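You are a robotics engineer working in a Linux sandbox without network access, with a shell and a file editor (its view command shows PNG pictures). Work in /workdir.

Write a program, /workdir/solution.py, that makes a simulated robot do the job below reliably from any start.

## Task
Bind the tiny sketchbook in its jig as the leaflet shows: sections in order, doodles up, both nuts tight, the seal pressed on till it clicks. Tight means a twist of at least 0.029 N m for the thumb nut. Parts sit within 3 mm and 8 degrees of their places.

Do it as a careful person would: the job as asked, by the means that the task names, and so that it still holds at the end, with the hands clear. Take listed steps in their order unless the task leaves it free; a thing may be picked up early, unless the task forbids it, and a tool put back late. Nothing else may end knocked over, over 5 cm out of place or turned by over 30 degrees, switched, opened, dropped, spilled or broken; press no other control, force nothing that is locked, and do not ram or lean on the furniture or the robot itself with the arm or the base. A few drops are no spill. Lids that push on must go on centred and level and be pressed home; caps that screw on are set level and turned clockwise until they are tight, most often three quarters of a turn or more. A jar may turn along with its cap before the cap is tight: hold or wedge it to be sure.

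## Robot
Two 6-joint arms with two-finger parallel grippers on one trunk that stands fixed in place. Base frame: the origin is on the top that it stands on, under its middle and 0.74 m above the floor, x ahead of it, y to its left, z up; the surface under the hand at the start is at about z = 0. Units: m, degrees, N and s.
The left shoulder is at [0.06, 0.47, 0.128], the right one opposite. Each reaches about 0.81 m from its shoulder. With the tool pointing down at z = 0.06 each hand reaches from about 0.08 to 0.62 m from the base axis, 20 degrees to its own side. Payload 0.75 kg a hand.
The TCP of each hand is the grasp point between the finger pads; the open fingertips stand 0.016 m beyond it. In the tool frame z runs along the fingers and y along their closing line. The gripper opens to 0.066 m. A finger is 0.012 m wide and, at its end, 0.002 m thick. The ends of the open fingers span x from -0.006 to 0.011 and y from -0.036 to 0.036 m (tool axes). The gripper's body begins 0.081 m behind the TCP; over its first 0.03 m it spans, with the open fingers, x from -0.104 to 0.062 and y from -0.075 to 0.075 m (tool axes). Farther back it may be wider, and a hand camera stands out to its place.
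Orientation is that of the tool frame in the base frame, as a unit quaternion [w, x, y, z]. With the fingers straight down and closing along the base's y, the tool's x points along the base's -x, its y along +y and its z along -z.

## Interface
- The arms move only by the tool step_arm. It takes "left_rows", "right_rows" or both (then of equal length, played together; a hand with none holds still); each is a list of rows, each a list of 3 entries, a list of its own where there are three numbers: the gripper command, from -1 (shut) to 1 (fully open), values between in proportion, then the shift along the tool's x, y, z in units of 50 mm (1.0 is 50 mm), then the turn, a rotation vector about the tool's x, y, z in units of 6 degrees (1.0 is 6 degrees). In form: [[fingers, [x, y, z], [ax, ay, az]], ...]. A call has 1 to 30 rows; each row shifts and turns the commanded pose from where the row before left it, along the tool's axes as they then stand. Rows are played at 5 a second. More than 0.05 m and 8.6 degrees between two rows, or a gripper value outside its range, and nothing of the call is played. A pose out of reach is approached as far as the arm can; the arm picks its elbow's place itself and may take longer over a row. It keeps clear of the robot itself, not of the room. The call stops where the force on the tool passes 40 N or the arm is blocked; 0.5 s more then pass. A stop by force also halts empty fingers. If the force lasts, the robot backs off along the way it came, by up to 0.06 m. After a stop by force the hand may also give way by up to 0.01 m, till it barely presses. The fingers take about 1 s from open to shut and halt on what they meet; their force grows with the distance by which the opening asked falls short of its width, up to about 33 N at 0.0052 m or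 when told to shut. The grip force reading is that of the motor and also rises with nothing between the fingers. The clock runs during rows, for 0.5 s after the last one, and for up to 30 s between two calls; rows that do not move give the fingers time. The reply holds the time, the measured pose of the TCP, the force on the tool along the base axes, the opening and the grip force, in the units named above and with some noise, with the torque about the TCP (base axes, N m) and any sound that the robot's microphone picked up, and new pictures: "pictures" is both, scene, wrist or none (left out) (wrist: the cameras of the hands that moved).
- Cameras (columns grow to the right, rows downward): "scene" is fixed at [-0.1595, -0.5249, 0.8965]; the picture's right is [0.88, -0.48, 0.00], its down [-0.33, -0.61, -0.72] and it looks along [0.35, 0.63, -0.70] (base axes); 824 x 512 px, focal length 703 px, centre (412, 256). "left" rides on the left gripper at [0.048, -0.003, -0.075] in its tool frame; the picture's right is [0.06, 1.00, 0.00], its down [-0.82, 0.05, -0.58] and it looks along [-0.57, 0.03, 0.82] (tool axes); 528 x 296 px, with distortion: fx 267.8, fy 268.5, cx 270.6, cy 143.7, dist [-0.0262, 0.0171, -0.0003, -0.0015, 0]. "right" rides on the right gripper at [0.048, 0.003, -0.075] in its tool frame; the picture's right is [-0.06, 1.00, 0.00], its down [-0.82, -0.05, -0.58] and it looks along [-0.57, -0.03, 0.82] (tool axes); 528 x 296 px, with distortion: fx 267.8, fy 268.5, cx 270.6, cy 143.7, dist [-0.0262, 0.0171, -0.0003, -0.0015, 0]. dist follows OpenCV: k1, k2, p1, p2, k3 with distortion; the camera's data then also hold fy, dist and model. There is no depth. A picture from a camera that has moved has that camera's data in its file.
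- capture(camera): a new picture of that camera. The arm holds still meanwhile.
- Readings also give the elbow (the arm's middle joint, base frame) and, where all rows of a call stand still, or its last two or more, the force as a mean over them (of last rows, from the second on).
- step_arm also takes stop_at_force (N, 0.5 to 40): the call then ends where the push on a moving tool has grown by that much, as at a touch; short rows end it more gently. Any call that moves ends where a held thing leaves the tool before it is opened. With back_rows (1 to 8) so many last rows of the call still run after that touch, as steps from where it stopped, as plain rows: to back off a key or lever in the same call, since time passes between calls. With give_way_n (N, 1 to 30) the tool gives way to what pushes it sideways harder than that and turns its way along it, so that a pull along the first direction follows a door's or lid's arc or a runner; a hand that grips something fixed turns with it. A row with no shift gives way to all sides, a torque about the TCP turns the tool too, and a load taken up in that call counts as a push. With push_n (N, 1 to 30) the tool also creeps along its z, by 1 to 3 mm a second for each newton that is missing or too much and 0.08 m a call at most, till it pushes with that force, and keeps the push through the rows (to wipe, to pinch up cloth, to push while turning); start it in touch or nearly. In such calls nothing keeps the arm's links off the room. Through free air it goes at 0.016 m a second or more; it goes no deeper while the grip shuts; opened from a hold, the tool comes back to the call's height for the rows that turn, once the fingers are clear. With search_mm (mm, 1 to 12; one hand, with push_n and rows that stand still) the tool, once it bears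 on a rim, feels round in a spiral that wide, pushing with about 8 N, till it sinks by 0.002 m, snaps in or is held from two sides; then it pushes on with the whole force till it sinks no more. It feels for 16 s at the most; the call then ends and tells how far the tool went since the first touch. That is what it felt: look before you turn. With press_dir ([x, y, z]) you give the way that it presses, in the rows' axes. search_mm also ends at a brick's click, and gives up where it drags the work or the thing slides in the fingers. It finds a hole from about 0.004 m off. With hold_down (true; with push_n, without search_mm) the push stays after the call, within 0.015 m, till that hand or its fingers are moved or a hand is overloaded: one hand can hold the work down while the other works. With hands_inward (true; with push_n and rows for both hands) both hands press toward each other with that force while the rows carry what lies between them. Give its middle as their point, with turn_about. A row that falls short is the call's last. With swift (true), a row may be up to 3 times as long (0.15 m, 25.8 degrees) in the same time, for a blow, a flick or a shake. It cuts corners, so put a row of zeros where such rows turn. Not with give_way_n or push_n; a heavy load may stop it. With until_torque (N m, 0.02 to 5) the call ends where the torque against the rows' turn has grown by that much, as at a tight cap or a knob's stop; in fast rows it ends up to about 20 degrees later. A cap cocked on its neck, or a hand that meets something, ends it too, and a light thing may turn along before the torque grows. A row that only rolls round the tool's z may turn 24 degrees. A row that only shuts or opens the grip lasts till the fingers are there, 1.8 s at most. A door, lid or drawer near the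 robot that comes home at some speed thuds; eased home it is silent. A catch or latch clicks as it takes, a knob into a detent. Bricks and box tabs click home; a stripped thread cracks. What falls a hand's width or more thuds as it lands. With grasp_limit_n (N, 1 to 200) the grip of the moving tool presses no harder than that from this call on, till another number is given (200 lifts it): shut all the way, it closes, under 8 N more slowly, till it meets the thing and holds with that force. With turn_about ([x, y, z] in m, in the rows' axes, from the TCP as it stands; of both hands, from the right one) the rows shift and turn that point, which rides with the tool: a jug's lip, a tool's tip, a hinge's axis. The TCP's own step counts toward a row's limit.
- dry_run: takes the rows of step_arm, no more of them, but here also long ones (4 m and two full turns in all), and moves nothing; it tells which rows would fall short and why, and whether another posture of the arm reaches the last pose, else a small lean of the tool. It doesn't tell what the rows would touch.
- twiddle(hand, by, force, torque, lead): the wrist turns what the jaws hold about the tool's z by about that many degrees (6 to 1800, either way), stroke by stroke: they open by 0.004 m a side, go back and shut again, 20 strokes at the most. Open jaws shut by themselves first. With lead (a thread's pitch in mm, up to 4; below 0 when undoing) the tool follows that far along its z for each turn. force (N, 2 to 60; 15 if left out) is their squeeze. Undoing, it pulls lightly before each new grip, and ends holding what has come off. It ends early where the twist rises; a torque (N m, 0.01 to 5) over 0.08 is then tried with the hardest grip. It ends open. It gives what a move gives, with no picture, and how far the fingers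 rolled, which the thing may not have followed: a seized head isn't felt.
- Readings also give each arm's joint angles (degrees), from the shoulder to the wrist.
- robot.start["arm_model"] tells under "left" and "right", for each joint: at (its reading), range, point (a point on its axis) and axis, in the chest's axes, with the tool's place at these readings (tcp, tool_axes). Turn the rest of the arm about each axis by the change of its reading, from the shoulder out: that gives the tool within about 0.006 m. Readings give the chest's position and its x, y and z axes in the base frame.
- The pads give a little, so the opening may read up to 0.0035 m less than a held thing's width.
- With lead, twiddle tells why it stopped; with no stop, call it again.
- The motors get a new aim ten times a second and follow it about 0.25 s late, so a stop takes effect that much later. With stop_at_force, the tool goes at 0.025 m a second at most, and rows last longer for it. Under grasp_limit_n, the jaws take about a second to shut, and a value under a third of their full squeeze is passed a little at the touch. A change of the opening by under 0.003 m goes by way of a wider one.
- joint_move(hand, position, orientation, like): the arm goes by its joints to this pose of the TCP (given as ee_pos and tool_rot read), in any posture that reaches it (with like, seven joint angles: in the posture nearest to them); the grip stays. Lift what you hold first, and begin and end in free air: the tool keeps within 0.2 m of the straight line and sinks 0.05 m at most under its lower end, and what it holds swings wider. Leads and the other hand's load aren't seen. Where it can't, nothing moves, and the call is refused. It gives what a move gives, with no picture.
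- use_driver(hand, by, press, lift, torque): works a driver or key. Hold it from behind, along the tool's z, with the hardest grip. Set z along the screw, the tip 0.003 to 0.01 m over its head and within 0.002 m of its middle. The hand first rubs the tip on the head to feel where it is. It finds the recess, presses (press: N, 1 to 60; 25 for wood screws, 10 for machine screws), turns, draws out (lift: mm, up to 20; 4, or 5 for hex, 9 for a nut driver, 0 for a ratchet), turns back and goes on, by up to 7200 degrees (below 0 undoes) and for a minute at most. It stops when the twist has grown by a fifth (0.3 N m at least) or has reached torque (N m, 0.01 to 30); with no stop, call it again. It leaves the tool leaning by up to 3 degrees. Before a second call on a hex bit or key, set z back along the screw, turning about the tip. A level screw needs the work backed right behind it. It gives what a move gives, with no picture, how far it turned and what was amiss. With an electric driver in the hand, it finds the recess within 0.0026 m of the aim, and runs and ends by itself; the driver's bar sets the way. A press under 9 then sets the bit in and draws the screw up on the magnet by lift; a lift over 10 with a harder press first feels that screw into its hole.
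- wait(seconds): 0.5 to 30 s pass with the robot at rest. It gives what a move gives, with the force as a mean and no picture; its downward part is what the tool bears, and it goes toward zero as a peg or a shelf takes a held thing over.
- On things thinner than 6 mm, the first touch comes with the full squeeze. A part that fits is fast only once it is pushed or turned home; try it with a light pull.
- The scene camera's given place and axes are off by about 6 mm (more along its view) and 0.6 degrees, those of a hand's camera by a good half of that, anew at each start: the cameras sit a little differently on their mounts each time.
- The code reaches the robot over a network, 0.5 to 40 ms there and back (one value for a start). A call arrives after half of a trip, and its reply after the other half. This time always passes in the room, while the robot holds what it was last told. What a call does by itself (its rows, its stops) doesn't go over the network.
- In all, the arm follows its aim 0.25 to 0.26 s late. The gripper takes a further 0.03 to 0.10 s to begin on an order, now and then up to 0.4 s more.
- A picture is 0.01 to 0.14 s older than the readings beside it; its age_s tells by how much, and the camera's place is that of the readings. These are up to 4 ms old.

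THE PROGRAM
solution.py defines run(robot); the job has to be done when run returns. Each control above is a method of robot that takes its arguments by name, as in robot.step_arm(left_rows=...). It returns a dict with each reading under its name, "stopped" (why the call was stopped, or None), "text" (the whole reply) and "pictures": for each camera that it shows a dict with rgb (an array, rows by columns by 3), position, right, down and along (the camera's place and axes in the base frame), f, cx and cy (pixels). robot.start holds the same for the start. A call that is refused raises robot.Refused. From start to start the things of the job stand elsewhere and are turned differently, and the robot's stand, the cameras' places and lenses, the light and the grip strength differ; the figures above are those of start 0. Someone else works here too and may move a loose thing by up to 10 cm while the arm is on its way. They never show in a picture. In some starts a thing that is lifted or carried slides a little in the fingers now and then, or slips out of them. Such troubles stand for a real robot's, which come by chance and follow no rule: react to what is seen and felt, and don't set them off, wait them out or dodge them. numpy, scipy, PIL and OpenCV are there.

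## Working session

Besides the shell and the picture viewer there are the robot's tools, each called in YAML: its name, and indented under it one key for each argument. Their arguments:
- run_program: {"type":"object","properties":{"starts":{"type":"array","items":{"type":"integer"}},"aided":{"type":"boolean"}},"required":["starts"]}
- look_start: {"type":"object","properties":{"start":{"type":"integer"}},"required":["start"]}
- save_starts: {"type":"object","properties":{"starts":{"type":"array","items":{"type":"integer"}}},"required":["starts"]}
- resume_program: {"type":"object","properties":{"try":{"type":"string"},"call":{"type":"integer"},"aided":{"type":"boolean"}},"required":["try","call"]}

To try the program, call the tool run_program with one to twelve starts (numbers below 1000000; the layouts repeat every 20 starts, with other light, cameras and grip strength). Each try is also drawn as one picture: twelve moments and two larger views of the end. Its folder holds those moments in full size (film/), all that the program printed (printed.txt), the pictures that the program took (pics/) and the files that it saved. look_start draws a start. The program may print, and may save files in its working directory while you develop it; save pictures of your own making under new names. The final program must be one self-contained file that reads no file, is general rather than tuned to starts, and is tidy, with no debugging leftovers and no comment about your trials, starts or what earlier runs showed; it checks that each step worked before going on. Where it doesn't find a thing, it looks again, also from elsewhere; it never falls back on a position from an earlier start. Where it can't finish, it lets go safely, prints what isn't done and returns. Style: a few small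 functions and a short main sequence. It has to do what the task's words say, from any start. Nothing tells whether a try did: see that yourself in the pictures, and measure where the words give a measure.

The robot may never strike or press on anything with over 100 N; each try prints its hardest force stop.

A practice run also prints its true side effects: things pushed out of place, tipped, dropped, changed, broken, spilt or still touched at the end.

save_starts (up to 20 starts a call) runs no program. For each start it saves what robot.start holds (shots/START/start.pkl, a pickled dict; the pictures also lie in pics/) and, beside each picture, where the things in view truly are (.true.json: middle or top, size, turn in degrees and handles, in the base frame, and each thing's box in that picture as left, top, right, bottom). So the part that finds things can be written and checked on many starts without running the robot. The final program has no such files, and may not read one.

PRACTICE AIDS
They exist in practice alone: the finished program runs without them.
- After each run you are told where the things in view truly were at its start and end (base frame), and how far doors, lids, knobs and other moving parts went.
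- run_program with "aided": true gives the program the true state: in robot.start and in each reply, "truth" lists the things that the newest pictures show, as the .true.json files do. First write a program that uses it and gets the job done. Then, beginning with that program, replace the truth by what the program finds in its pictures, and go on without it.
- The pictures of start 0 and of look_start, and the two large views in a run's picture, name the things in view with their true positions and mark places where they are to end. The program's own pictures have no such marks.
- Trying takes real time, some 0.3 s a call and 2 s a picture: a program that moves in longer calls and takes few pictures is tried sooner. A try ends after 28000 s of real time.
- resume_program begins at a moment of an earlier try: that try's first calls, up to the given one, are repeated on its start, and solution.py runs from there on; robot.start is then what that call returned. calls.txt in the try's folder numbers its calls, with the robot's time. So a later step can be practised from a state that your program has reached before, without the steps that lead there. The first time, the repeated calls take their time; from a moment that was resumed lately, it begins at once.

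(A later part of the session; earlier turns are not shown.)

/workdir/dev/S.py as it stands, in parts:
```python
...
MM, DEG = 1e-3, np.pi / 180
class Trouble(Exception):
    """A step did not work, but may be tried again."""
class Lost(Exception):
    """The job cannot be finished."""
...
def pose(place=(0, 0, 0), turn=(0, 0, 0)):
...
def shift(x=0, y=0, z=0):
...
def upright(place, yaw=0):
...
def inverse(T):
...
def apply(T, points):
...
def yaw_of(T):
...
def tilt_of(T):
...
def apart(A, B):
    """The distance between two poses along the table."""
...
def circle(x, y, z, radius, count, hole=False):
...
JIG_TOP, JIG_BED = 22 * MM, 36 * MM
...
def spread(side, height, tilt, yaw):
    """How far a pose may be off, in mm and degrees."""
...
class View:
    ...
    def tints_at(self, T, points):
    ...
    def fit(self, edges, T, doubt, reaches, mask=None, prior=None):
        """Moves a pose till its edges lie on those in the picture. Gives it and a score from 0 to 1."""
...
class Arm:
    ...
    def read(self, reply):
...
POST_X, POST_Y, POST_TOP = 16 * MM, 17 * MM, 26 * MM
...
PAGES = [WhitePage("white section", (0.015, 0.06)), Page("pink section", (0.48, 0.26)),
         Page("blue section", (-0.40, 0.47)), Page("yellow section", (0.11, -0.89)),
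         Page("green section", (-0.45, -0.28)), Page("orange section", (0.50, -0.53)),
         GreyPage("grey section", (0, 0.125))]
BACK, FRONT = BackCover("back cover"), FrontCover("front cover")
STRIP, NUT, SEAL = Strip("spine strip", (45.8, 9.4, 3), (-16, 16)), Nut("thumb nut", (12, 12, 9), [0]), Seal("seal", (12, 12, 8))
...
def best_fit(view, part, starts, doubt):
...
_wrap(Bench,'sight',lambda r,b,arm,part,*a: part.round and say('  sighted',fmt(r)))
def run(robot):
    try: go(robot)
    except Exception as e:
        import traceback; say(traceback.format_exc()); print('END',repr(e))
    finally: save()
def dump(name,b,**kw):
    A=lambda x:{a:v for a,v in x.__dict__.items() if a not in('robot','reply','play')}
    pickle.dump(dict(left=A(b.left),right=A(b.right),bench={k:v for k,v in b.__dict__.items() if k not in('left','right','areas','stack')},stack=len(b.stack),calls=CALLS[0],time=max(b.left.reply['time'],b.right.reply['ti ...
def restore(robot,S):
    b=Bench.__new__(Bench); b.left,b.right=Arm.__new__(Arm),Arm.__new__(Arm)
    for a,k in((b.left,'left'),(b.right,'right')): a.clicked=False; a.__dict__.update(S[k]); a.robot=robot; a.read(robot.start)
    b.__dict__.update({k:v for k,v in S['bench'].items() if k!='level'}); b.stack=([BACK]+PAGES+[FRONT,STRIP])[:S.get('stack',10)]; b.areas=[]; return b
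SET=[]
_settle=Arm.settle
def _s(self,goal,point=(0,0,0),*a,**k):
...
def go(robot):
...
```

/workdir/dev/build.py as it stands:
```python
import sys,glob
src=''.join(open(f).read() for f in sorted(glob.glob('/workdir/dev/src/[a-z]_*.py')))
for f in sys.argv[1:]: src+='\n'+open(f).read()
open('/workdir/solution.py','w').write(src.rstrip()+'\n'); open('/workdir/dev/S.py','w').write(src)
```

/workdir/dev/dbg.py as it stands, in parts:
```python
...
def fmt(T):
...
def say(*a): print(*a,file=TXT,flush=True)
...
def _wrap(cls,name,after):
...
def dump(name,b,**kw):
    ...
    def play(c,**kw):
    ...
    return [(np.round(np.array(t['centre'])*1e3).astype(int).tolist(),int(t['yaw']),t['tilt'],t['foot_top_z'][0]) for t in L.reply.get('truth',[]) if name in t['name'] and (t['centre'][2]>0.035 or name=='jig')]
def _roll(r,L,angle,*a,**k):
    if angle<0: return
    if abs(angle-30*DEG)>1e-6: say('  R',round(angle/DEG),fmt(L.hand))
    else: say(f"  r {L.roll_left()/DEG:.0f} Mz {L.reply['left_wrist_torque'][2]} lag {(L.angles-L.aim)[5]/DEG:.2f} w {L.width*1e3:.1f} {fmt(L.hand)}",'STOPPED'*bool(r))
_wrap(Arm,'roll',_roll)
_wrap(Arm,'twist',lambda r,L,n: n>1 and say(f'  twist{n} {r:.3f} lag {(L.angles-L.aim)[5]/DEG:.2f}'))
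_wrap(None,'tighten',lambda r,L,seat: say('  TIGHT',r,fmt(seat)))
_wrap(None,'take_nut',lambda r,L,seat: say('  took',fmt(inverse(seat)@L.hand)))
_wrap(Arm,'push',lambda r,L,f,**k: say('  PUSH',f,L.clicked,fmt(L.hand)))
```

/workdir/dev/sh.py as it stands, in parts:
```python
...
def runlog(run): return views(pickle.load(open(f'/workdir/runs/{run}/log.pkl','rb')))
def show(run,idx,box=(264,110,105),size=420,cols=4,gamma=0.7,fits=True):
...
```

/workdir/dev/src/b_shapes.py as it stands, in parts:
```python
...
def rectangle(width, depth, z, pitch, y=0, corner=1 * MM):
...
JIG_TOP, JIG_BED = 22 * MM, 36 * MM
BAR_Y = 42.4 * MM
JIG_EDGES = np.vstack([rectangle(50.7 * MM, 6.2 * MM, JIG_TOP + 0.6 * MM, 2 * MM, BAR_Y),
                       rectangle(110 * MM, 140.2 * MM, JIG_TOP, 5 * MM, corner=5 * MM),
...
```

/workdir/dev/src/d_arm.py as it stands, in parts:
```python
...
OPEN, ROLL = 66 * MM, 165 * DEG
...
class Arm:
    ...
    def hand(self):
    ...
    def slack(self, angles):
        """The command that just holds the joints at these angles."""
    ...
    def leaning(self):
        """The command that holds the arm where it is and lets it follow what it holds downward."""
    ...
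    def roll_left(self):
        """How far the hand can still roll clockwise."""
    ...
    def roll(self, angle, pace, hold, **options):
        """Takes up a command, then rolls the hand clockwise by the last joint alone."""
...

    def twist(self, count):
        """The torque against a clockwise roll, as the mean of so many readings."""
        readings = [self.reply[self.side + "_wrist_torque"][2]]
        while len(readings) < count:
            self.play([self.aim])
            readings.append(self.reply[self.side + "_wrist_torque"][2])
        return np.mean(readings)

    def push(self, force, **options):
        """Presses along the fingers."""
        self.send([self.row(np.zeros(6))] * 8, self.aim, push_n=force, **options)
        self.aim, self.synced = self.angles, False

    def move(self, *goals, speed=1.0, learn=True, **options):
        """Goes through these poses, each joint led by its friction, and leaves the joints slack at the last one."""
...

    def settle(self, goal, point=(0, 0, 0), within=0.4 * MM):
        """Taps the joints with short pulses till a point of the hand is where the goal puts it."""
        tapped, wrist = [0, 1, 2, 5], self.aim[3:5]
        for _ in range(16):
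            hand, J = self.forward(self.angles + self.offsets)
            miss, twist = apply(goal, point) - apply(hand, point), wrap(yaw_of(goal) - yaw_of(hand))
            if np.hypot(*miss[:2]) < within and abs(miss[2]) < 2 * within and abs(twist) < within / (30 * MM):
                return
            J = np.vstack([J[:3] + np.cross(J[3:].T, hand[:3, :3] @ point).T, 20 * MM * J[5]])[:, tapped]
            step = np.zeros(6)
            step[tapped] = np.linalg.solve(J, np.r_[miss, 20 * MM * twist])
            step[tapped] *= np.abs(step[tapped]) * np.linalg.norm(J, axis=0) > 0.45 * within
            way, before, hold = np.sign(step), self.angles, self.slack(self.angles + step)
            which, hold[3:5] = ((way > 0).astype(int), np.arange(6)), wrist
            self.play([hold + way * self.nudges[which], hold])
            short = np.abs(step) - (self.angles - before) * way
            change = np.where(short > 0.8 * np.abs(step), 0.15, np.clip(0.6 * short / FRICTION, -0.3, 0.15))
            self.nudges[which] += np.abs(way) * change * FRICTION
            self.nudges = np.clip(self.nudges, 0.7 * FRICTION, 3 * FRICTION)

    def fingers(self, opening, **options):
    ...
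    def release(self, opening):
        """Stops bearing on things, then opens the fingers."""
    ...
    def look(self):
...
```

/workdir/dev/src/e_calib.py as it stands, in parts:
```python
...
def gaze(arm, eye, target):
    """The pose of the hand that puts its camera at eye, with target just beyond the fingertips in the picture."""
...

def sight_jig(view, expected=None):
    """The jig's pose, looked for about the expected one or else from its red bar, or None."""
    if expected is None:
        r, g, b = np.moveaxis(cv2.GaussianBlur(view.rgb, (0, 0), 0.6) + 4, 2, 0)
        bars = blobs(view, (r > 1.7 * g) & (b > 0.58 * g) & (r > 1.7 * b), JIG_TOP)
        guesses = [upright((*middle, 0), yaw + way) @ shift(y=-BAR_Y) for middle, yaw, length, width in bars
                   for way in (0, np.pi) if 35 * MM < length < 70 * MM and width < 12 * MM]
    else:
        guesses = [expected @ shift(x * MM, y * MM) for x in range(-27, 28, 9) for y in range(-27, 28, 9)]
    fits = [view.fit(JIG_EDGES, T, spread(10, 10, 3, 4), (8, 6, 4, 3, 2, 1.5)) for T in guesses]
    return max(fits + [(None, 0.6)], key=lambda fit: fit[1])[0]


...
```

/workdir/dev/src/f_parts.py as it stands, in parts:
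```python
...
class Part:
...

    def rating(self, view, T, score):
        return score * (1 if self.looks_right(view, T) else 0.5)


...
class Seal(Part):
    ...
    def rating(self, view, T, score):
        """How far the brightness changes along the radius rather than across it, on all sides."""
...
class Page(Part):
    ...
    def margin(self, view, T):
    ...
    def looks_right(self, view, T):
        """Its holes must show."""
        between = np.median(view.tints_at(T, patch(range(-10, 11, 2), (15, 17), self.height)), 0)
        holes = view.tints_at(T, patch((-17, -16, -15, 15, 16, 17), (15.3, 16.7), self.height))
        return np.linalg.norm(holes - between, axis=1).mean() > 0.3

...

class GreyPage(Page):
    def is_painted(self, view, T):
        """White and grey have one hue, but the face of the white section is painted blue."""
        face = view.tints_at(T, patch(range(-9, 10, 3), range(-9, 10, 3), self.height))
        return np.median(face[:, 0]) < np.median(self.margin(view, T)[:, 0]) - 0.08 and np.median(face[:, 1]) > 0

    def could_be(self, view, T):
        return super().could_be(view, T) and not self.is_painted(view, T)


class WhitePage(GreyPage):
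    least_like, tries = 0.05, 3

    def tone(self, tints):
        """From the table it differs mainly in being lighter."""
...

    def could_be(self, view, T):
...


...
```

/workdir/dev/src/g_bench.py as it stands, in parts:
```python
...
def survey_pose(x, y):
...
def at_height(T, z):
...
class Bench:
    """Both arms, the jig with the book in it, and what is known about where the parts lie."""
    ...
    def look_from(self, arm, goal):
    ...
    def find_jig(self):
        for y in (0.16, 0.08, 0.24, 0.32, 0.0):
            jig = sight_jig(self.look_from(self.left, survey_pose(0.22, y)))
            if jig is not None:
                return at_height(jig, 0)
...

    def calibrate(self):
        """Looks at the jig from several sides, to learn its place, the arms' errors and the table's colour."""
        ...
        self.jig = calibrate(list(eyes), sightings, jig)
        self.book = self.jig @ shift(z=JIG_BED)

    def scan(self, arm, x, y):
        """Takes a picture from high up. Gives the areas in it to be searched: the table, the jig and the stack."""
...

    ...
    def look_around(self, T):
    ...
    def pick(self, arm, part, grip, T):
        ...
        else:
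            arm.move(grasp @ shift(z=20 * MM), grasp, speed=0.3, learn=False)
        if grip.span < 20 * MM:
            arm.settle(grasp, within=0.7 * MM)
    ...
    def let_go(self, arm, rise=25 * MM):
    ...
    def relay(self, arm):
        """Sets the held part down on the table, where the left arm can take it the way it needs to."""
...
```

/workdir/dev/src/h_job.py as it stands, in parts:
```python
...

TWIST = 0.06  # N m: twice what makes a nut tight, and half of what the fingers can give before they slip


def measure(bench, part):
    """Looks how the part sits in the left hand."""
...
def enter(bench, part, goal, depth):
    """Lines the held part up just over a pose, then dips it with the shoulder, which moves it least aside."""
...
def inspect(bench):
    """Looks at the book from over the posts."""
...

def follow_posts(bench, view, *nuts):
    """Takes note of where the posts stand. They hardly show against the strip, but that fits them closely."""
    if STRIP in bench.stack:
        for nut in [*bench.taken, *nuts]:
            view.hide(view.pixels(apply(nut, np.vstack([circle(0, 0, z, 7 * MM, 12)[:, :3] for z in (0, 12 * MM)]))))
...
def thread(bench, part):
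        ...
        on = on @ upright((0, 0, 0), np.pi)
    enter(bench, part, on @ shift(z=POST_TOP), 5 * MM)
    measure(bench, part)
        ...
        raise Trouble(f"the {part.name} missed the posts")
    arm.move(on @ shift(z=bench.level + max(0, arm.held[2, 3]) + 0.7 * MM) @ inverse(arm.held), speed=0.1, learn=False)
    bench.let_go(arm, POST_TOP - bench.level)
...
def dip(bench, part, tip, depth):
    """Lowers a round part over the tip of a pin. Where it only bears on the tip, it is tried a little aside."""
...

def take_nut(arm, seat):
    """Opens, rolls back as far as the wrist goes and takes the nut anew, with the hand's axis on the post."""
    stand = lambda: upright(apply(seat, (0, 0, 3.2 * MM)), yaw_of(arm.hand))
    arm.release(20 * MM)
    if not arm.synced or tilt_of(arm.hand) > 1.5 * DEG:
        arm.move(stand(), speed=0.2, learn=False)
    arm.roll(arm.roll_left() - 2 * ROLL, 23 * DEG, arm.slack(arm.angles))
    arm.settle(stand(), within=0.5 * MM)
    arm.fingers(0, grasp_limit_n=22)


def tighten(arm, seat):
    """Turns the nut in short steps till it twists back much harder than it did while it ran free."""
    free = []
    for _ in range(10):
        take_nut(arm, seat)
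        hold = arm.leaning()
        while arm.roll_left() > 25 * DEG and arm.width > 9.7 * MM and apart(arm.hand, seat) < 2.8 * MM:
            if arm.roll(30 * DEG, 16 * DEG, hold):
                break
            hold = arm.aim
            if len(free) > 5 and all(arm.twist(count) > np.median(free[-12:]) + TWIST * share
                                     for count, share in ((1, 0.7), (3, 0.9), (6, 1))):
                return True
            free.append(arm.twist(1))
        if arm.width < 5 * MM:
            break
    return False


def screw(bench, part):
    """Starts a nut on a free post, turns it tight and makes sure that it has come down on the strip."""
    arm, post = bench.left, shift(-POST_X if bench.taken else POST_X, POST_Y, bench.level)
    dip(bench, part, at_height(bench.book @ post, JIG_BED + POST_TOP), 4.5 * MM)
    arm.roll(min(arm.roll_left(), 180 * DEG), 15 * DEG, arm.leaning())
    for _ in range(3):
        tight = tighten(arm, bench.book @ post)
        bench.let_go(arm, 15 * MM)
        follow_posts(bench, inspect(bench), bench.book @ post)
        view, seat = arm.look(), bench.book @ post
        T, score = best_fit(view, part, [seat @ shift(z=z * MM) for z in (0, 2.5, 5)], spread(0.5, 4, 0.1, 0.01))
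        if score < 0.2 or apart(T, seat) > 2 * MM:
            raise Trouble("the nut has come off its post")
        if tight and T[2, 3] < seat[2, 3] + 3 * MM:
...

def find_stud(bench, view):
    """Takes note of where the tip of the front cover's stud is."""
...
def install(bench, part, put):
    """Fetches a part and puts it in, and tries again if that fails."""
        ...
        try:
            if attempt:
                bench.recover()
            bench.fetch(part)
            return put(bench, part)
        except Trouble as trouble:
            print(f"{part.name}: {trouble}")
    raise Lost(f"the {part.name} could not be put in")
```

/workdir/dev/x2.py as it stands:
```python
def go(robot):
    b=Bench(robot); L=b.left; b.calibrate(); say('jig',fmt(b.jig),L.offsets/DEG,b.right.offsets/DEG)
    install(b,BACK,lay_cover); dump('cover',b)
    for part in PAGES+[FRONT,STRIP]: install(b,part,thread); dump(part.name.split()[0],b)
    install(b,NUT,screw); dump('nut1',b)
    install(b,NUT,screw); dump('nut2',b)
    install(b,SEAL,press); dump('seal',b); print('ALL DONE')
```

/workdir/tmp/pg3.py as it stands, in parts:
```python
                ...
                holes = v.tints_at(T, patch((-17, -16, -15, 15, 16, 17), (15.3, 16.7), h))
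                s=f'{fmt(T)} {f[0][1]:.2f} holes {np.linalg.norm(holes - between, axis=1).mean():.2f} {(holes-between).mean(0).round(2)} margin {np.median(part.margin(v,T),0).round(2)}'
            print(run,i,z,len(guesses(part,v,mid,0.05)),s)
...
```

View /workdir/tmp/a.png

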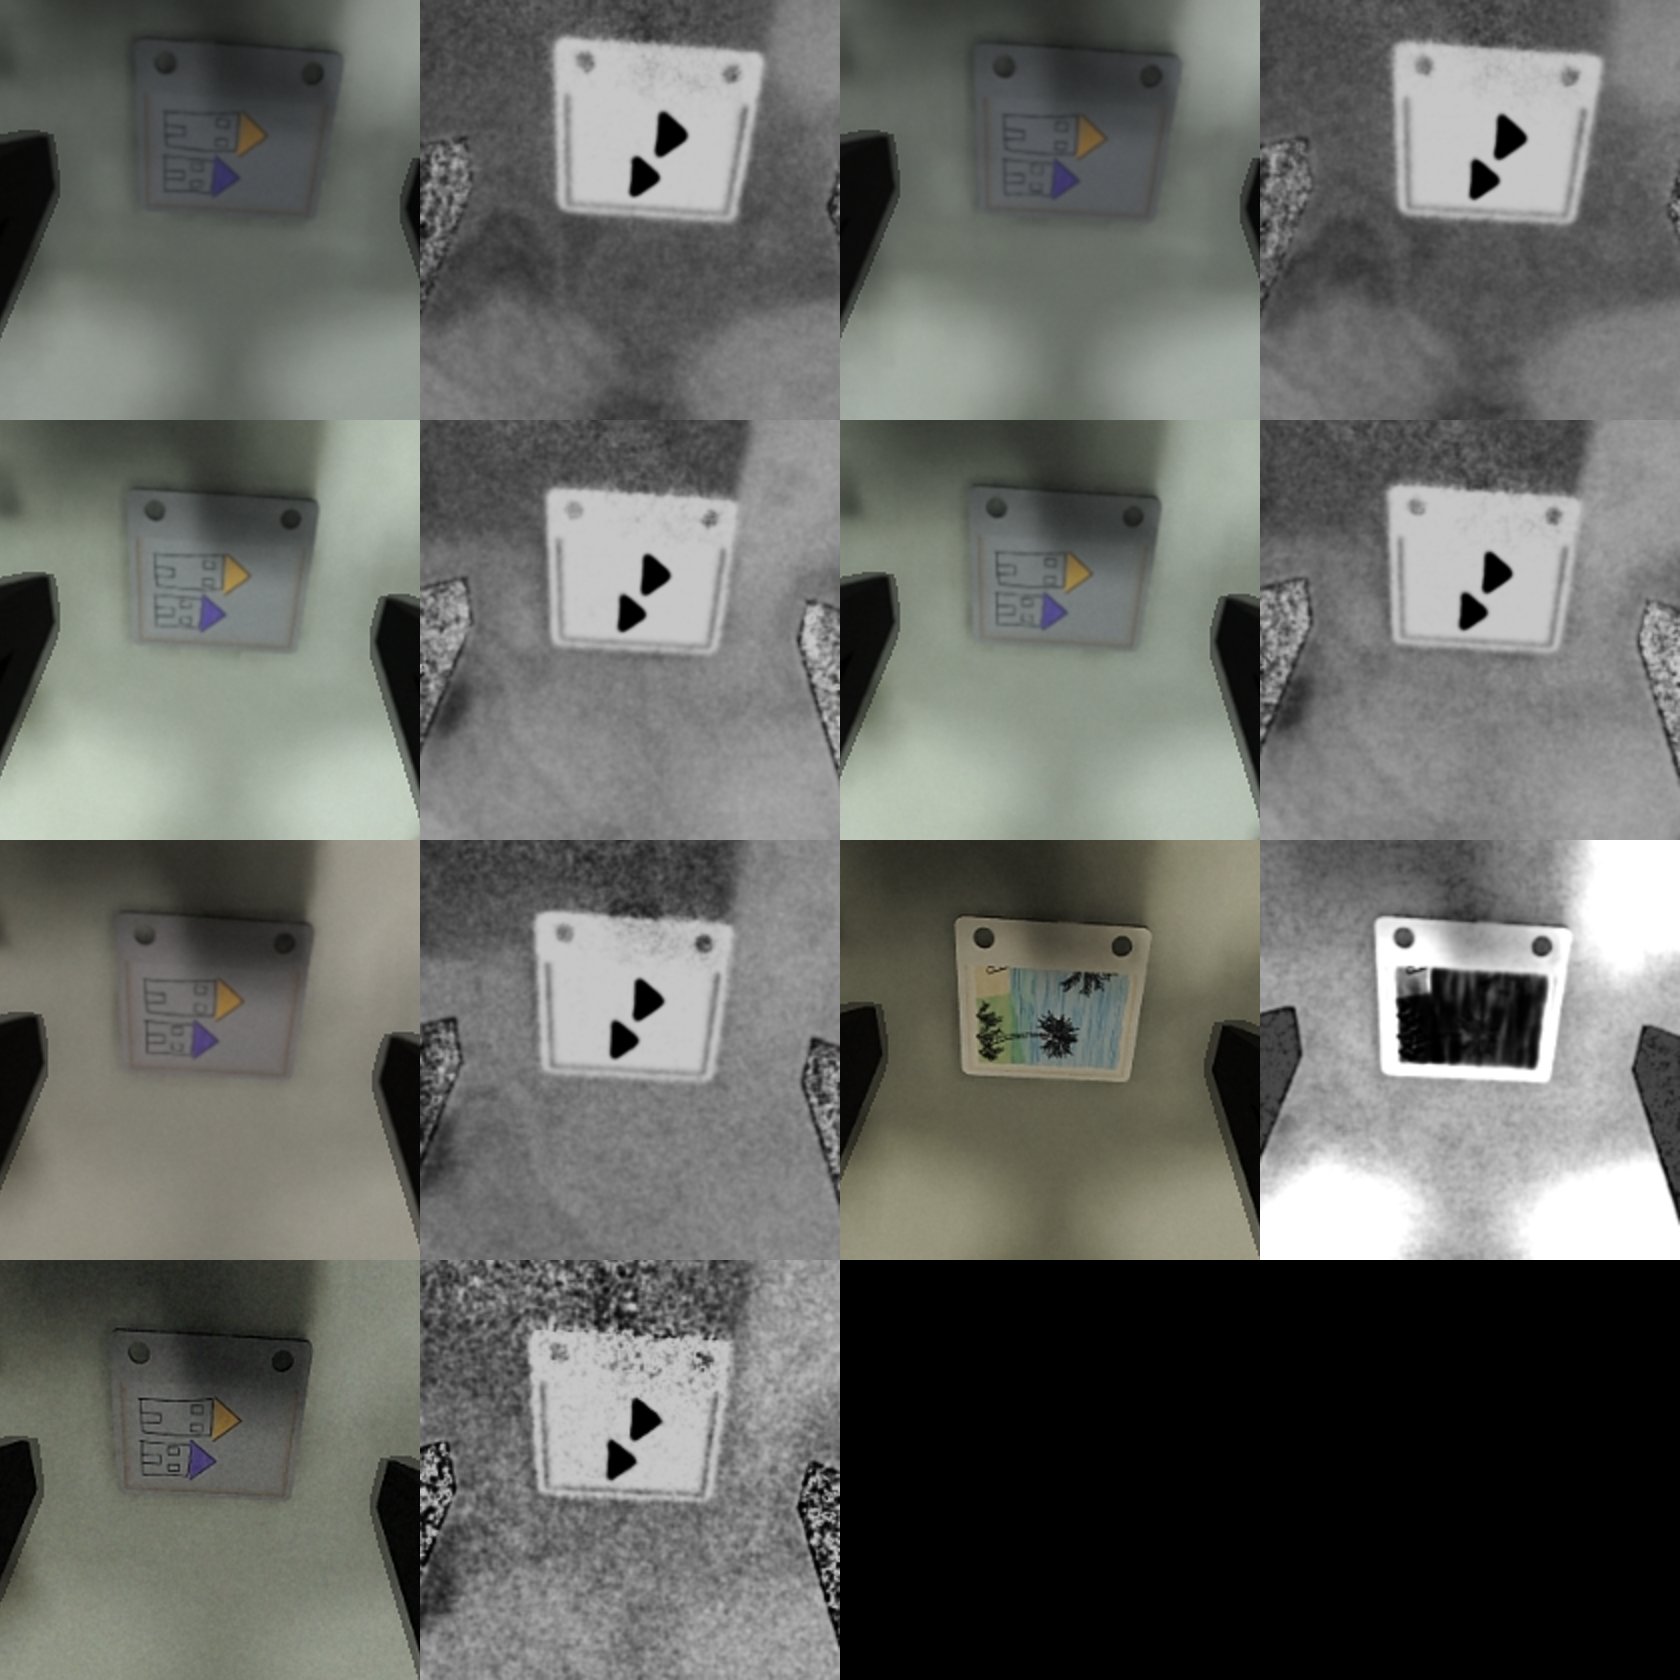

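```bash
cd /workdir/dev; python - <<'EOF'
p='src/f_parts.py'; s=open(p).read()
old=s[s.index('        """Its holes must show."""'):s.index("    def rating(self, view, T, score):\n        return super()")]
new='''        """Both of its holes must stand out."""
        ring = lambda x, radius: view.tints_at(T, circle(x, self.hole_y, self.height, radius * MM, 8)[:, :3])
        return all(np.linalg.norm(ring(x, 1.4) - ring(x, 3.5).mean(0), axis=1).mean() > 0.12 for x in self.holes)

'''
s=s.replace(old,new)
s=s.replace('''class GreyPage(Page):
''','''class GreyPage(Page):
    least_like, tries = 0.08, 3

''').replace('''class WhitePage(GreyPage):
    least_like, tries = 0.05, 3

''','''class WhitePage(GreyPage):
''')
open(p,'w').write(s)
p='/workdir/tmp/pg3.py'; s=open(p).read()
s=s.replace("s=f'{fmt(T)} {f[0][1]:.2f} holes {np.linalg.norm(holes - between, axis=1).mean():.2f} {(holes-between).mean(0).round(2)} margin {np.median(part.margin(v,T),0).round(2)}'",
"ring = lambda T,x, radius: v.tints_at(T, circle(x, .016, h, radius * MM, 8)[:, :3]); c=lambda T:[round(float(np.linalg.norm(ring(T,x, 1.4) - ring(T,x, 3.5).mean(0), axis=1).mean()),2) for x in (-.016,.016)]; s=f'{fmt(T)} {f[0][1]:.2f} {c(T)} others {[min(c(T@V)) for V in part.variants[1:]]} {[round(float(x[1]),2) for x in f[1:]]}'")
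open(p,'w').write(s)
EOF
python build.py dbg.py x2.py; python /workdir/tmp/pg3.py
```

```text
023_start3 34 0 12 [139.8  49.4  -1. ] [ 0.1 -0.  -0.4] 0.79 [0.44, 0.47] others [0.05, 0.04, 0.04] [0.17, 0.08]
023_start3 34 0.007 15 [139.7  50.1  -2.2] [ 8.   0.2 -0.5] 0.82 [0.42, 0.47] others [0.05, 0.02, 0.02] [0.78, 0.24]
023_start3 34 0.015 11 [139.8  49.5  -0.8] [ 0.  -0.  -0.3] 0.72 [0.44, 0.47] others [0.05, 0.04, 0.04] [0.46, 0.07]
023_start3 36 0 13 [139.7  49.7  -0.5] [ 0.  -0.  -0.1] 0.76 [0.46, 0.44] others [0.05, 0.03, 0.03] [0.33, 0.18]
023_start3 36 0.007 14 [139.7  49.7  -0.5] [ 0.  -0.  -0.1] 0.74 [0.46, 0.45] others [0.05, 0.03, 0.03] [0.5, 0.06]
023_start3 36 0.015 10 [139.7  49.7  -0.5] [ 0.  -0.  -0.1] 0.75 [0.46, 0.45] others [0.05, 0.03, 0.03] [0.15, 0.08]
023_start16 21 0 14 [140.   49.1   0.1] [ 0.  -0.  -0.4] 0.77 [0.5, 0.65] others [0.06, 0.04, 0.04] [0.09, 0.08]
023_start16 21 0.007 13 [140.   49.2   0.2] [ 0.  -0.  -0.3] 0.78 [0.5, 0.65] others [0.05, 0.04, 0.04] [0.2, 0.06]
023_start16 21 0.015 18 [140.   49.2   0.2] [ 0.  -0.  -0.3] 0.80 [0.5, 0.65] others [0.06, 0.04, 0.04] [0.13, 0.07]
023_start16 24 0 16 [140.3  48.4   0. ] [ 0.1 -0.   0.1] 0.77 [0.54, 0.52] others [0.05, 0.04, 0.04] [0.1, 0.07]
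023_start16 24 0.007 14 [140.3  48.4   0. ] [ 0.1 -0.   0.1] 0.82 [0.53, 0.52] others [0.05, 0.04, 0.04] [0.07, 0.04]
023_start16 24 0.015 17 [140.3  48.4   0.1] [ 0.1 -0.   0.1] 0.80 [0.53, 0.52] others [0.05, 0.04, 0.04] [0.07, 0.07]
023_start2 66 0 17 [140.5  49.6  -0.3] [ 0.  -0.  -0.3] 0.76 [0.4, 0.62] others [0.06, 0.04, 0.04] [0.07, 0.05]
023_start2 66 0.007 16 [140.5  49.7  -0.2] [ 0.  -0.  -0.3] 0.71 [0.4, 0.62] others [0.06, 0.04, 0.04] [0.06, 0.06]
023_start2 66 0.015 16 [179.7  74.2  14.2] [-0.  -0.  89.3] 0.08 [0.03, 0.15] others [0.01, 0.01, 0.06] [0.06, 0.04]
023_start10 59 0 5 [140.1  49.3   0.3] [0.  0.  0.1] 0.96 [1.08, 1.05] others [0.57, 0.1, 0.1] [0.4, 0.38]
023_start10 59 0.007 2 [140.1  49.3   0.3] [0.  0.  0.1] 0.96 [1.08, 1.05] others [0.56, 0.1, 0.1] [0.44]
023_start10 59 0.015 2 [140.1  49.3   0.4] [0.  0.  0.1] 0.96 [1.08, 1.05] others [0.56, 0.1, 0.1] [0.54]
023_start1 59 0 16 [140.4  54.    0.9] [ 0.   0.  -0.3] 0.83 [0.41, 0.78] others [0.09, 0.06, 0.06] [0.24, 0.18]
023_start1 59 0.007 16 [140.5  54.    1. ] [ 0.1  0.  -0.2] 0.85 [0.41, 0.77] others [0.08, 0.06, 0.06] [0.21, 0.16]
023_start1 59 0.015 13 [165.1  74.4  15.5] [   0.     0.  -173.7] 0.24 [0.02, 0.03] others [0.02, 0.04, 0.03] [0.24, 0.17]
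```

```bash
cd /workdir/runs; sed -i 's/mean() > 0.12 for x in self.holes/mean() > 0.15 for x in self.holes/' ../dev/src/f_parts.py; for r in 013* 014* 022* 023*; do awk -v r=$r '/look/{part=$5" "$6; t=$NF} /^  held/{n++; held=1} /STOP/&&/left the tool/{print r, part, t, "carry#" n, $2, $5,$6, substr($0,index($0,"one [")+3,50)} END{print r, "carries", n}' $r/log.txt; done | cut -c1-150; cat 023_start1/printed.txt | head -30
```

```text
013_start1 carries 7
013_start4 carries 
013_start8 carries 10
014_start0 carries 15
014_start1 front cover t=518 carry#11 left row 5  [144.6  49.9  14.7] [ 0.3 -0.5 44.7] []
014_start1 front cover t=620 carry#13 left row 11  [138.7  46.7  63.4] [-2.   0.9 -0.2] []
014_start1 carries 17
022_start0 thumb nut t=784 carry# left row 29  [335.4 225.9  57.3] [  1.2  -0.5 -90.8] []
022_start0 thumb nut t=800 carry# left row 26  [334.3 225.3  56.2] [  0.6  -0.1 -56.8] []
022_start0 thumb nut t=818 carry# left row 29  [335.3 223.9  56.9] [   0.6   -0.5 -101.5] []
022_start0 thumb nut t=838 carry# left row 27  [335.2 225.3  56. ] [  0.5  -0.4 -64.4] []
022_start0 thumb nut t=866 carry# left row 29  [334.9 224.2  56.7] [   0.4   -0.7 -104.8] []
022_start0 thumb nut t=884 carry# left row 27  [334.7 225.4  56.8] [  1.   -0.4 -68.6] []
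022_start0 thumb nut t=903 carry# left row 27  [334.5 225.5  57.5] [  0.7  -0.2 -70.1] []
022_start0 thumb nut t=928 carry# left row 27  [334.5 225.   57.6] [  0.5  -0.4 -63.7] []
022_start0 thumb nut t=1218 carry#2 left row 28  [302.4 224.3  56.4] [  0.8  -0.2 -87. ] []
022_start0 thumb nut t=1239 carry#2 left row 27  [301.  223.6  56.3] [  0.3  -0.4 -68.2] []
022_start0 thumb nut t=1264 carry#2 left row 28  [302.1 224.   56.3] [  0.6  -0.5 -77.7] []
022_start0 thumb nut t=1284 carry#2 left row 28  [302.8 224.   55.8] [  1.   -0.3 -83.6] []
022_start0 thumb nut t=1303 carry#2 left row 25  [300.4 224.8  55.3] [  0.6  -0.  -54.1] []
022_start0 thumb nut t=1323 carry#2 left row 28  [302.3 224.4  56.1] [  0.7  -0.6 -83.6] []
022_start0 carries 4
023_start1 pink section t=195 carry#4 left row 20  [304.2 141.5  69.8] [0.2 0.1 2.2] []
023_start1 yellow section t=345 carry#8 left row 7  [312.2 147.9  46.8] [ 1.8  0.  -0.4] []
023_start1 orange section t=450 carry#11 left row 9  [307.6 255.6  82.8] [0.3 0.4 1.3] []
023_start1 carries 25
023_start10 white section t=450 carry#3 left row 4  [309.8 -17.9  71.9] [-0.2 -0.3 -7.3] []
023_start10 carries 12
023_start16 carries 12
023_start2 carries 21
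023_start3 carries 9
023_start4 carries 21
023_start5 pink section t=158 carry#3 right row 6  [139.8  49.1   2.4] [ 0.2 -0.2 45. ] []
023_start5 front cover t=432 carry#11 left row 12  [351.5  79.6  88.3] [ 0.1 -0.1  7.3] []
023_start5 carries 21
023_start8 yellow section t=559 carry#9 left row 13  [305.9 153.1  71.6] [ 0.3  0.2 -0.3] []
023_start8 carries 24
pink section: the left arm was stopped in row 20 (left hand): the held thing left the tool; the commanded pose is now the measured one
yellow section: the left arm was stopped in row 7 (left hand): the held thing left the tool; the commanded pose is now the measured one
orange section: the left arm was stopped in row 9 (left hand): the held thing left the tool; the commanded pose is now the measured one
orange section: the orange section missed the posts
grey section: the fingers closed on something else or on nothing
ALL DONE
```

```bash
cd /workdir/runs; awk '/STATE spine/{f=1} f' 023_start8/log.txt | grep -E "^  r |took|TIGHT|settle|fingers|DIP|^  R" | sed -n 8,62p | cut -c1-110
```

```text
  R 121 [320.8 168.9  61.7] [  -0.4    0.4 -120.9]
  c460 fingers 20 -> 19.7 grip 0.2 z 61.9
  c464 settle err [-0.3 -0.2 -0.6] [-1.2 -0.7  0.4]
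  c465 fingers 0 -> 10.7 grip 19.9 z 56.9
  took [ 0.3 -0.   2.7] [  -1.4    1.2 -150.9]
  r 300 Mz 0.03 lag 0.40 w 10.7 [321.4 170.4  56.8] [  1.9  -0.9 179.4] 
  r 270 Mz 0.07 lag 0.46 w 10.5 [322.2 170.9  56.8] [  1.7  -0.3 149.6] 
  r 240 Mz 0.03 lag 0.44 w 10.5 [322.7 170.3  56.4] [  1.5   0.2 119.6] 
  r 210 Mz 0.03 lag 0.52 w 10.5 [322.7 169.6  56.8] [ 1.2  0.6 89.7] 
  r 180 Mz 0.0 lag 0.30 w 10.5 [322.1 169.2  56.9] [ 1.1  0.8 59.3] 
  r 150 Mz 0.01 lag 0.22 w 10.5 [321.6 169.   56.7] [ 0.7  1.2 29.3] 
  r 120 Mz 0.06 lag 0.31 w 10.5 [321.5 169.1  56.6] [ 0.5  1.3 -0.6] 
  r 91 Mz 0.07 lag 0.47 w 10.5 [321.6 169.1  56.5] [  0.2   1.4 -30.5] 
  r 60 Mz -0.01 lag 0.22 w 10.5 [321.7 169.1  56.5] [ -0.3   1.4 -60.7] 
  r 30 Mz 0.03 lag 0.32 w 10.5 [321.8 169.2  56.4] [ -0.7   1.5 -90.5] 
  r 1 Mz 0.0 lag 0.74 w 10.5 [321.8 169.2  56.4] [  -1.     1.3 -120.2] 
  c478 fingers 20 -> 19.5 grip 0.0 z 56.7
  c483 settle err [ 0.3 -0.1  0.2] [-1.2 -1.1  0.3]
  c484 fingers 0 -> 10.9 grip 19.1 z 57.8
  took [-0.2 -0.1  3.6] [  -1.6    1.2 -151. ]
  r 300 Mz -0.01 lag 0.31 w 10.9 [321.2 170.3  57.6] [  2.2  -0.9 179.3] 
  r 270 Mz 0.04 lag 0.07 w 10.9 [322.2 170.5  57.8] [  1.9  -0.1 149.2] 
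  r 240 Mz 0.03 lag 0.62 w 10.9 [322.8 170.5  57.9] [  1.6   0.3 119.7] 
  r 210 Mz 0.04 lag 0.66 w 10.5 [322.2 169.6  57.8] [ 1.3  0.7 89.7] 
  r 180 Mz 0.04 lag 0.55 w 10.5 [321.9 169.3  57.8] [ 1.1  1.  59.5] 
  r 151 Mz -0.02 lag 0.68 w 10.5 [321.7 169.2  57.8] [ 0.7  1.2 29.7] 
  r 120 Mz 0.03 lag 0.58 w 10.5 [321.4 169.1  57.3] [ 0.5  1.3 -0.6] 
  r 91 Mz 0.0 lag 0.67 w 10.5 [321.3 169.1  57.4] [  0.1   1.4 -30.4] 
  r 61 Mz 0.06 lag 0.73 w 10.5 [321.3 169.1  57.4] [ -0.2   1.6 -60.4] 
  r 30 Mz 0.09 lag 0.33 w 10.5 [321.2 169.2  57.4] [ -0.7   1.5 -90.8] 
  r 0 Mz 0.08 lag 0.62 w 10.5 [321.6 169.1  57.4] [  -1.1    1.4 -120.5] 
  c501 fingers 20 -> 19.5 grip 0.0 z 57.6
  c504 settle err [-0.1 -0.4  0.1] [-1.1 -1.2  0.3]
  c505 fingers 0 -> 10.9 grip 21.5 z 57.6
  took [ 0.2 -0.   3.4] [  -1.8    0.9 -150.8]
  r 300 Mz 0.04 lag 0.34 w 10.9 [321.7 170.   57.3] [  2.3  -0.5 179.5] 
  r 270 Mz 0.06 lag 0.39 w 10.9 [322.2 170.3  57.4] [  2.1   0.2 149.7] 
  r 240 Mz 0.03 lag 0.37 w 10.9 [323.  170.1  57.1] [  1.6   0.5 119.6] 
  r 210 Mz 0.0 lag 0.37 w 10.9 [322.9 169.5  57.4] [ 1.2  1.  89.7] 
  r 180 Mz 0.05 lag 0.36 w 10.9 [322.4 169.   57.4] [ 0.8  1.3 59.6] 
  r 150 Mz 0.02 lag 0.49 w 10.7 [321.8 168.6  57.2] [ 0.6  1.4 29.7] 
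  r 120 Mz 0.04 lag 0.53 w 10.7 [321.5 168.6  57. ] [ 0.2  1.6 -0.3] 
  r 90 Mz 0.05 lag 0.52 w 10.5 [321.6 168.7  57. ] [ -0.2   1.7 -30.3] 
  r 60 Mz 0.04 lag 0.51 w 10.5 [321.5 168.8  56.9] [ -0.5   1.7 -60.4] 
  r 30 Mz 0.07 lag 0.66 w 10.5 [321.5 168.9  56.8] [ -0.9   1.5 -90.3] 
  r -0 Mz -0.01 lag 0.00 w 10.5 [321.7 169.4  56.6] [  -1.5    1.3 -120.8] 
  c518 fingers 20 -> 20.6 grip 0.1 z 56.8
  c527 settle err [-0.1 -0.3 -0.4] [-0.1 -0.1  0.5]
  c528 fingers 0 -> 10.9 grip 22.0 z 57.1
  took [-0.   0.3  2.9] [  -0.2    0.2 -151.5]
  r 300 Mz -0.01 lag 0.34 w 10.9 [321.3 170.4  56.9] [  0.3   0.  178.9] 
  r 270 Mz 0.01 lag 0.43 w 10.9 [322.1 171.   57.2] [  0.2  -0.1 149. ] 
  r 240 Mz -0.05 lag 0.39 w 10.9 [322.7 170.5  57. ] [ -0.1   0.  118.9] 
  r 210 Mz 0.02 lag 0.25 w 10.9 [322.8 169.5  57.2] [-0.2  0.1 88.8] 
  r 181 Mz 0.06 lag 0.77 w 10.9 [322.7 168.8  57.2] [-0.3 -0.  59.2] 
```

```bash
cd /workdir/dev; python - <<'EOF'
p='src/h_job.py'; s=open(p).read()
s=s.replace('''TWIST = 0.06  # N m: twice what makes a nut tight, and half of what the fingers can give before they slip
''','''STALL = 0.8 * DEG     # the wrist trails its command by so much more under 0.08 N m, over twice what makes a nut tight
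FREE_RUN = 1500 * DEG  # a nut runs farther than this before it meets the strip
''')
old=s[s.index("    enter(bench, part, on @ shift(z=POST_TOP), 5 * MM)"):s.index("    arm.move(on @ shift(z=bench.level + max")]
new='''    for _ in range(3):
        enter(bench, part, on @ shift(z=POST_TOP), 6 * MM)
        measure(bench, part)
        if apply(inverse(bench.book) @ arm.hand @ arm.held, (0, part.hole_y, 0))[2] < POST_TOP - 2 * MM:
            break
    else:
        raise Trouble(f"the {part.name} misses the posts")
'''
s=s.replace(old,new)
old=s[s.index("def take_nut(arm, seat):"):s.index("def find_stud(")]
new='''def take_nut(arm, seat):
    """Opens, rolls back as far as the wrist goes and takes the nut anew, with the hand's axis on the post."""
    stand = lambda: upright(apply(seat, (0, 0, 3.2 * MM)), yaw_of(arm.hand))
    arm.release(20 * MM)
    if not arm.synced or tilt_of(arm.hand) > 1.5 * DEG:
        arm.move(stand(), speed=0.2, learn=False)
    arm.roll(arm.roll_left() - 2 * ROLL, 23 * DEG, arm.slack(arm.angles))
    arm.settle(stand(), within=0.5 * MM)
    arm.fingers(0, grasp_limit_n=28)


def stroke(arm, seat, lags, step):
    """Rolls in steps as far as the wrist goes. Tells whether it stalled, and the places that the hand went through."""
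    hold, path = arm.leaning(), []
    while arm.roll_left() > 25 * DEG and arm.width > 9.7 * MM and apart(arm.hand, seat) < 3 * MM:
        if arm.roll(step, 16 * DEG, hold):
            break
        hold, lag = arm.aim, (arm.angles - arm.aim)[5]
        if lag > np.median(lags[-15:]) + STALL:
            return True, path
        lags.append(lag)
        path.append(arm.hand[:2, 3])
    return False, path


def tighten(arm, seat):
    """Turns the nut till the wrist stalls in three strokes running. Tells whether it got there, and no sooner than due."""
    lags, turned, stalls = [0.2 * DEG] * 3, 0, 0
    for _ in range(20):
        step = 110 * DEG if turned + 2 * ROLL < FREE_RUN + 200 * DEG else 30 * DEG
        try:
            take_nut(arm, seat)
        except Trouble:
            continue
        if arm.width < 5 * MM:
            raise Trouble("the nut has come off its post")
        stalled, path = stroke(arm, seat, lags, step)
        turned, stalls = turned + step * len(path), stalls + 1 if stalled else 0 if path else stalls
        if stalls == 3:
            return turned > FREE_RUN
        if arm.roll_left() < 25 * DEG:
            seat = upright((*np.mean(path, 0), seat[2, 3]))
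    return False


def screw(bench, part):
    """Starts a nut on a free post, turns it tight and makes sure that it is still there."""
    arm, post = bench.left, shift(-POST_X if bench.taken else POST_X, POST_Y, bench.level)
    dip(bench, part, at_height(bench.book @ post, JIG_BED + POST_TOP), 4.5 * MM)
    arm.roll(min(arm.roll_left(), 180 * DEG), 15 * DEG, arm.leaning())
    tight = tighten(arm, bench.book @ post)
    bench.let_go(arm, 15 * MM)
    view = inspect(bench)
    follow_posts(bench, view, bench.book @ post)
    view, seat = arm.look(), bench.book @ post
    T, score = best_fit(view, part, [seat @ shift(z=z * MM) for z in (0, 2.5, 5)], spread(0.5, 4, 0.1, 0.01))
    if not tight:
        raise Lost("a nut does not get tight")
    bench.taken.append(seat)
    find_stud(bench, view)


'''
s=s.replace(old,new)
s+='''

def run(robot):
    bench = Bench(robot)
    steps = [(BACK, lay_cover), *[(part, thread) for part in (*PAGES, FRONT, STRIP)], (NUT, screw), (NUT, screw), (SEAL, press)]
    try:
        bench.calibrate()
        while steps:
            install(bench, *steps[0])
            steps.pop(0)
    except (Trouble, Lost, robot.Refused) as reason:
        print(f"Stopped, since {reason}. Not bound in: {', '.join(part.name for part, _ in steps)}.")
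    bench.withdraw()
'''
open(p,'w').write(s)

p='src/d_arm.py'; s=open(p).read()
old=s[s.index("    def twist(self, count):"):s.index("    def push(self")]
s=s.replace(old,'')
s=s.replace('''    def settle(self, goal''','''    def lower(self, goal):
        """Goes down to a pose. Where friction holds the hand short of it, it aims lower by as much."""
        self.move(goal @ shift(z=20 * MM), goal, speed=0.3, learn=False)
        short = self.hand[2, 3] - goal[2, 3]
        if short > 1.5 * MM:
            self.move(shift(z=-short) @ goal, speed=0.3, learn=False)

    def settle(self, goal''')
open(p,'w').write(s)

p='src/g_bench.py'; s=open(p).read()
s=s.replace('''            arm.move(grasp @ shift(z=20 * MM), grasp, speed=0.3, learn=False)
''','''            arm.lower(grasp)
''')
open(p,'w').write(s)
EOF
grep -n "def recover" -A16 src/g_bench.py; grep -n "Refused" -r src | head
```

```text
245:    def recover(self):
246-        """Empties the hands after a step that failed, and looks where a part that slipped out has got to."""
247-        for arm in (self.left, self.right):
248-            if arm.held is not None:
249-                arm.play([arm.aim] * 5)
250-                if abs(arm.width - arm.span) < 1.5 * MM:
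251-                    arm.move(shift(z=12 * MM) @ arm.hand, speed=0.2, learn=False)
252-                    self.relay(arm)
253-                else:
254-                    arm.held = None
255-                    self.look_around(arm.hand)
256-            elif arm.hand[2, 3] < 0.07:
257-                self.let_go(arm)
src/h_job.py:213:    except (Trouble, Lost, robot.Refused) as reason:
```

```bash
cd /workdir/dev; python - <<'EOF'
p='src/h_job.py'; s=open(p).read()
old=s[s.index("def tighten(arm, seat):"):s.index("def find_stud(")]
new='''def tighten(arm, seat):
    """Turns the nut till the wrist stalls in three strokes running. Tells whether it did so, and no sooner than due."""
    lags, turned, stalls = [0.2 * DEG] * 3, 0, 0
    for _ in range(20):
        try:
            take_nut(arm, seat)
        except Trouble:
            continue
        if arm.width < 5 * MM:
            raise Trouble("the nut has come off its post")
        step = (110 if turned < FREE_RUN else 30) * DEG
        stalled, path = stroke(arm, seat, lags, step)
        turned, stalls = turned + step * len(path), stalls + 1 if stalled else 0 if path else stalls
        if stalls == 3:
            return turned > FREE_RUN
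        if arm.roll_left() < 25 * DEG and not stalled:
            seat = upright((*np.mean(path, 0), seat[2, 3]))
    return False


def screw(bench, part):
    """Starts a nut on a free post and turns it tight."""
    arm, post = bench.left, shift(-POST_X if bench.taken else POST_X, POST_Y, bench.level)
    dip(bench, part, at_height(bench.book @ post, JIG_BED + POST_TOP), 4.5 * MM)
    arm.roll(min(arm.roll_left(), 180 * DEG), 15 * DEG, arm.leaning())
    if not tighten(arm, bench.book @ post):
        raise Lost("a nut does not run down and get tight")
    bench.taken.append(bench.book @ post)
    bench.let_go(arm, 15 * MM)
    follow_posts(bench, inspect(bench))
    find_stud(bench, arm.look())


'''
s=s.replace(old,new)
s=s.replace("FREE_RUN = 1500 * DEG  # a nut runs farther than this before it meets the strip","FREE_RUN = 1300 * DEG  # a nut runs over two strokes farther than this before it meets the strip")
s=s.replace("def follow_posts(bench, view, *nuts):","def follow_posts(bench, view):").replace("for nut in [*bench.taken, *nuts]:","for nut in bench.taken:")
s=s.replace('''            if attempt:
                bench.recover()
''','''            if attempt:
                bench.recover()
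            if attempt > 1:
                bench.follow_jig()
''').replace("        except Trouble as trouble:\n            print(f\"{part.name}: {trouble}\")","        except (Trouble, bench.left.robot.Refused) as trouble:\n            print(f\"{part.name}: {trouble}\")")
open(p,'w').write(s)

p='src/g_bench.py'; s=open(p).read()
old=s[s.index("    def recover(self):"):]
new='''    def unload(self, arm):
        """Sets down what a hand holds and lifts it clear. Tells whether the part had slipped out."""
        if arm.held is not None:
            arm.play([arm.aim] * 5)
            if abs(arm.width - arm.span) > 1.5 * MM:
                arm.held = None
                return True
            arm.move(shift(z=12 * MM) @ arm.hand, speed=0.2, learn=False)
            self.relay(arm)
        elif arm.hand[2, 3] < 0.07:
            self.let_go(arm)
        return False

    def recover(self):
        """Empties the hands after a step that failed, and looks where a part that slipped out has got to."""
        for arm in (self.left, self.right):
            if self.unload(arm):
                self.look_around(arm.hand)

    def withdraw(self):
        for arm in (self.left, self.right):
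            try:
                self.unload(arm)
                arm.move(at_height(arm.hand, max(arm.hand[2, 3], 0.14)), speed=0.5)
            except (Trouble, arm.robot.Refused) as trouble:
                print(f"While clearing away: {trouble}")
'''
s=s.replace(old,new)
s=s.replace('''    def scan(self, arm, x, y):''','''    def follow_jig(self):
        """Looks whether the jig has been moved, and with it the book."""
        stand = gaze(self.left, apply(self.jig, (0, 0.075, 0.17)), apply(self.jig, (0, 0, JIG_TOP)))
        seen = sight_jig(self.look_from(self.left, stand), self.jig, JIG_PLATE)
        moved = (self.find_jig() if seen is None else at_height(seen, 0)) @ inverse(self.jig)
        if np.abs(apply(moved @ self.jig, JIG_PLATE[:, :3]) - apply(self.jig, JIG_PLATE[:, :3])).max() > 2.5 * MM:
            self.jig, self.book, self.stud, *self.taken = [moved @ T for T in (self.jig, self.book, self.stud, *self.taken)]

    def scan(self, arm, x, y):''')
s=s.replace("        self.book = self.jig @ shift(z=JIG_BED)\n","        self.book = self.stud = self.jig @ shift(z=JIG_BED)\n")
s=s.replace("jig = sight_jig(self.look_from(self.left, survey_pose(0.22, y)))","jig = sight_jig(self.look_from(self.left, survey_pose(0.22, y)), edges=JIG_PLATE)")
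open(p,'w').write(s)

p='src/b_shapes.py'; s=open(p).read()
old=s[s.index("JIG_EDGES = "):]
new='''JIG_PLATE = np.vstack([rectangle(50.7 * MM, 6.2 * MM, JIG_TOP + 0.6 * MM, 2 * MM, BAR_Y),
                       rectangle(110 * MM, 140.2 * MM, JIG_TOP, 5 * MM, corner=5 * MM)])
JIG_EDGES = np.vstack([JIG_PLATE, rectangle(44.9 * MM, 39.1 * MM, JIG_BED - 1.5 * MM, 2.5 * MM, corner=3 * MM)])


'''
s=s.replace(old,new); open(p,'w').write(s)
p='src/e_calib.py'; s=open(p).read()
s=s.replace("def sight_jig(view, expected=None):","def sight_jig(view, expected=None, edges=JIG_EDGES):").replace("fits = [view.fit(JIG_EDGES, T,","fits = [view.fit(edges, T,")
open(p,'w').write(s)

p='dbg.py'; s=open(p).read()
s=s.replace('''def run(robot):
    try: go(robot)''','''go=run
def run(robot):
    try: go(robot)''')
s=s[:s.index("def _roll(r,L,angle")]+'''def _roll(r,L,angle,*a,**k):
    if angle<0: return
    say(f"  r {L.roll_left()/DEG:.0f} Mz {L.reply['left_wrist_torque'][2]} lag {(L.angles-L.aim)[5]/DEG:.2f} w {L.width*1e3:.1f} {fmt(L.hand)}",'STOPPED'*bool(r))
_wrap(Arm,'roll',_roll)
_wrap(None,'stroke',lambda r,L,seat,lags,step: r[0] and say('  STALL',round(np.median(lags[-15:])/DEG,2)))
_wrap(None,'tighten',lambda r,L,seat: say('  TIGHT',r,fmt(seat)))
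_wrap(None,'take_nut',lambda r,L,seat: say('  took',fmt(inverse(seat)@L.hand),'seat',fmt(seat)))
_wrap(Arm,'push',lambda r,L,f,**k: say('  PUSH',f,L.clicked,fmt(L.hand)))
_wrap(Bench,'calibrate',lambda r,b: say('jig',fmt(b.jig),b.left.offsets/DEG,b.right.offsets/DEG))
_wrap(Bench,'follow_jig',lambda r,b: say('jig now',fmt(b.jig)))
_wrap(None,'install',lambda r,b,part,put: dump(part.name.split()[0]+(str(len(b.taken)) if part is NUT else ''),b))
'''
open(p,'w').write(s)
EOF
python build.py dbg.py; cat > /workdir/tmp/jg.py <<'EOF'
import sys; sys.path.insert(0,'/workdir/dev')
from sh import *
for run in ['023_start%d'%s for s in(1,2,3,4,5,8,10,16)]:
    L=runlog(run); o=[]
    for i,l in enumerate(L):
        if 'find_jig' in l['tag'] or ('scan' in l['tag'] and l['side']=='left' and abs(l['hand'][1,3]-0.17)<0.09 and len(o)<5):
            T=sight_jig(l['v'],edges=JIG_PLATE); o.append(f"{i}:"+('None' if T is None else f"{np.round(T[:3,3]*1e3).astype(int)}{yaw_of(T)/DEG:.1f}"))
    print(run,*o)
EOF
python /workdir/tmp/jg.py
```

```text
023_start1 0:[310 163  -1]3.2 14:[311 148   2]-0.2 15:[312 149   0]-0.0 25:[312 148  -1]-0.4 38:[312 149  -1]-0.3
023_start2 0:[319 156  -2]-1.7 14:[312 146   0]-0.8 15:[313 148  -1]-0.8 26:[314 147  -2]-0.5
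023_start3 0:[298 147  -4]-3.6 14:[312 149   3]-0.9 15:[316 150  -2]-0.8 28:[316 150  -1]-0.8
023_start4 0:[303 149  -2]-1.0 14:[310 149   3]-1.1 15:[314 149  -1]-1.0 34:[314 149  -2]-1.0
023_start5 0:[326 216   3]-3.8 14:[320 196  -3]-0.7 15:None
023_start8 0:[314 135   0]-2.7 14:[305 151   0]-0.2 15:[307 151  -1]-0.3 26:[307 151  -2]-0.2 35:[305 151  -1]-0.1
023_start10 0:[319 150  -1]-4.0 14:[311 149   3]-0.5 15:[315 150  -1]0.0 30:[315 149  -3]-0.1 45:[313 149  -1]-0.1
023_start16 0:[300 143  -2]1.9 14:[304 149   2]-0.7 15:[305 150  -1]-0.7 33:[306 149  -2]-0.6 65:[305 150  -1]-0.5
```

```bash
cd /workdir
python -c "import solution"
```

```text
(no output)
```

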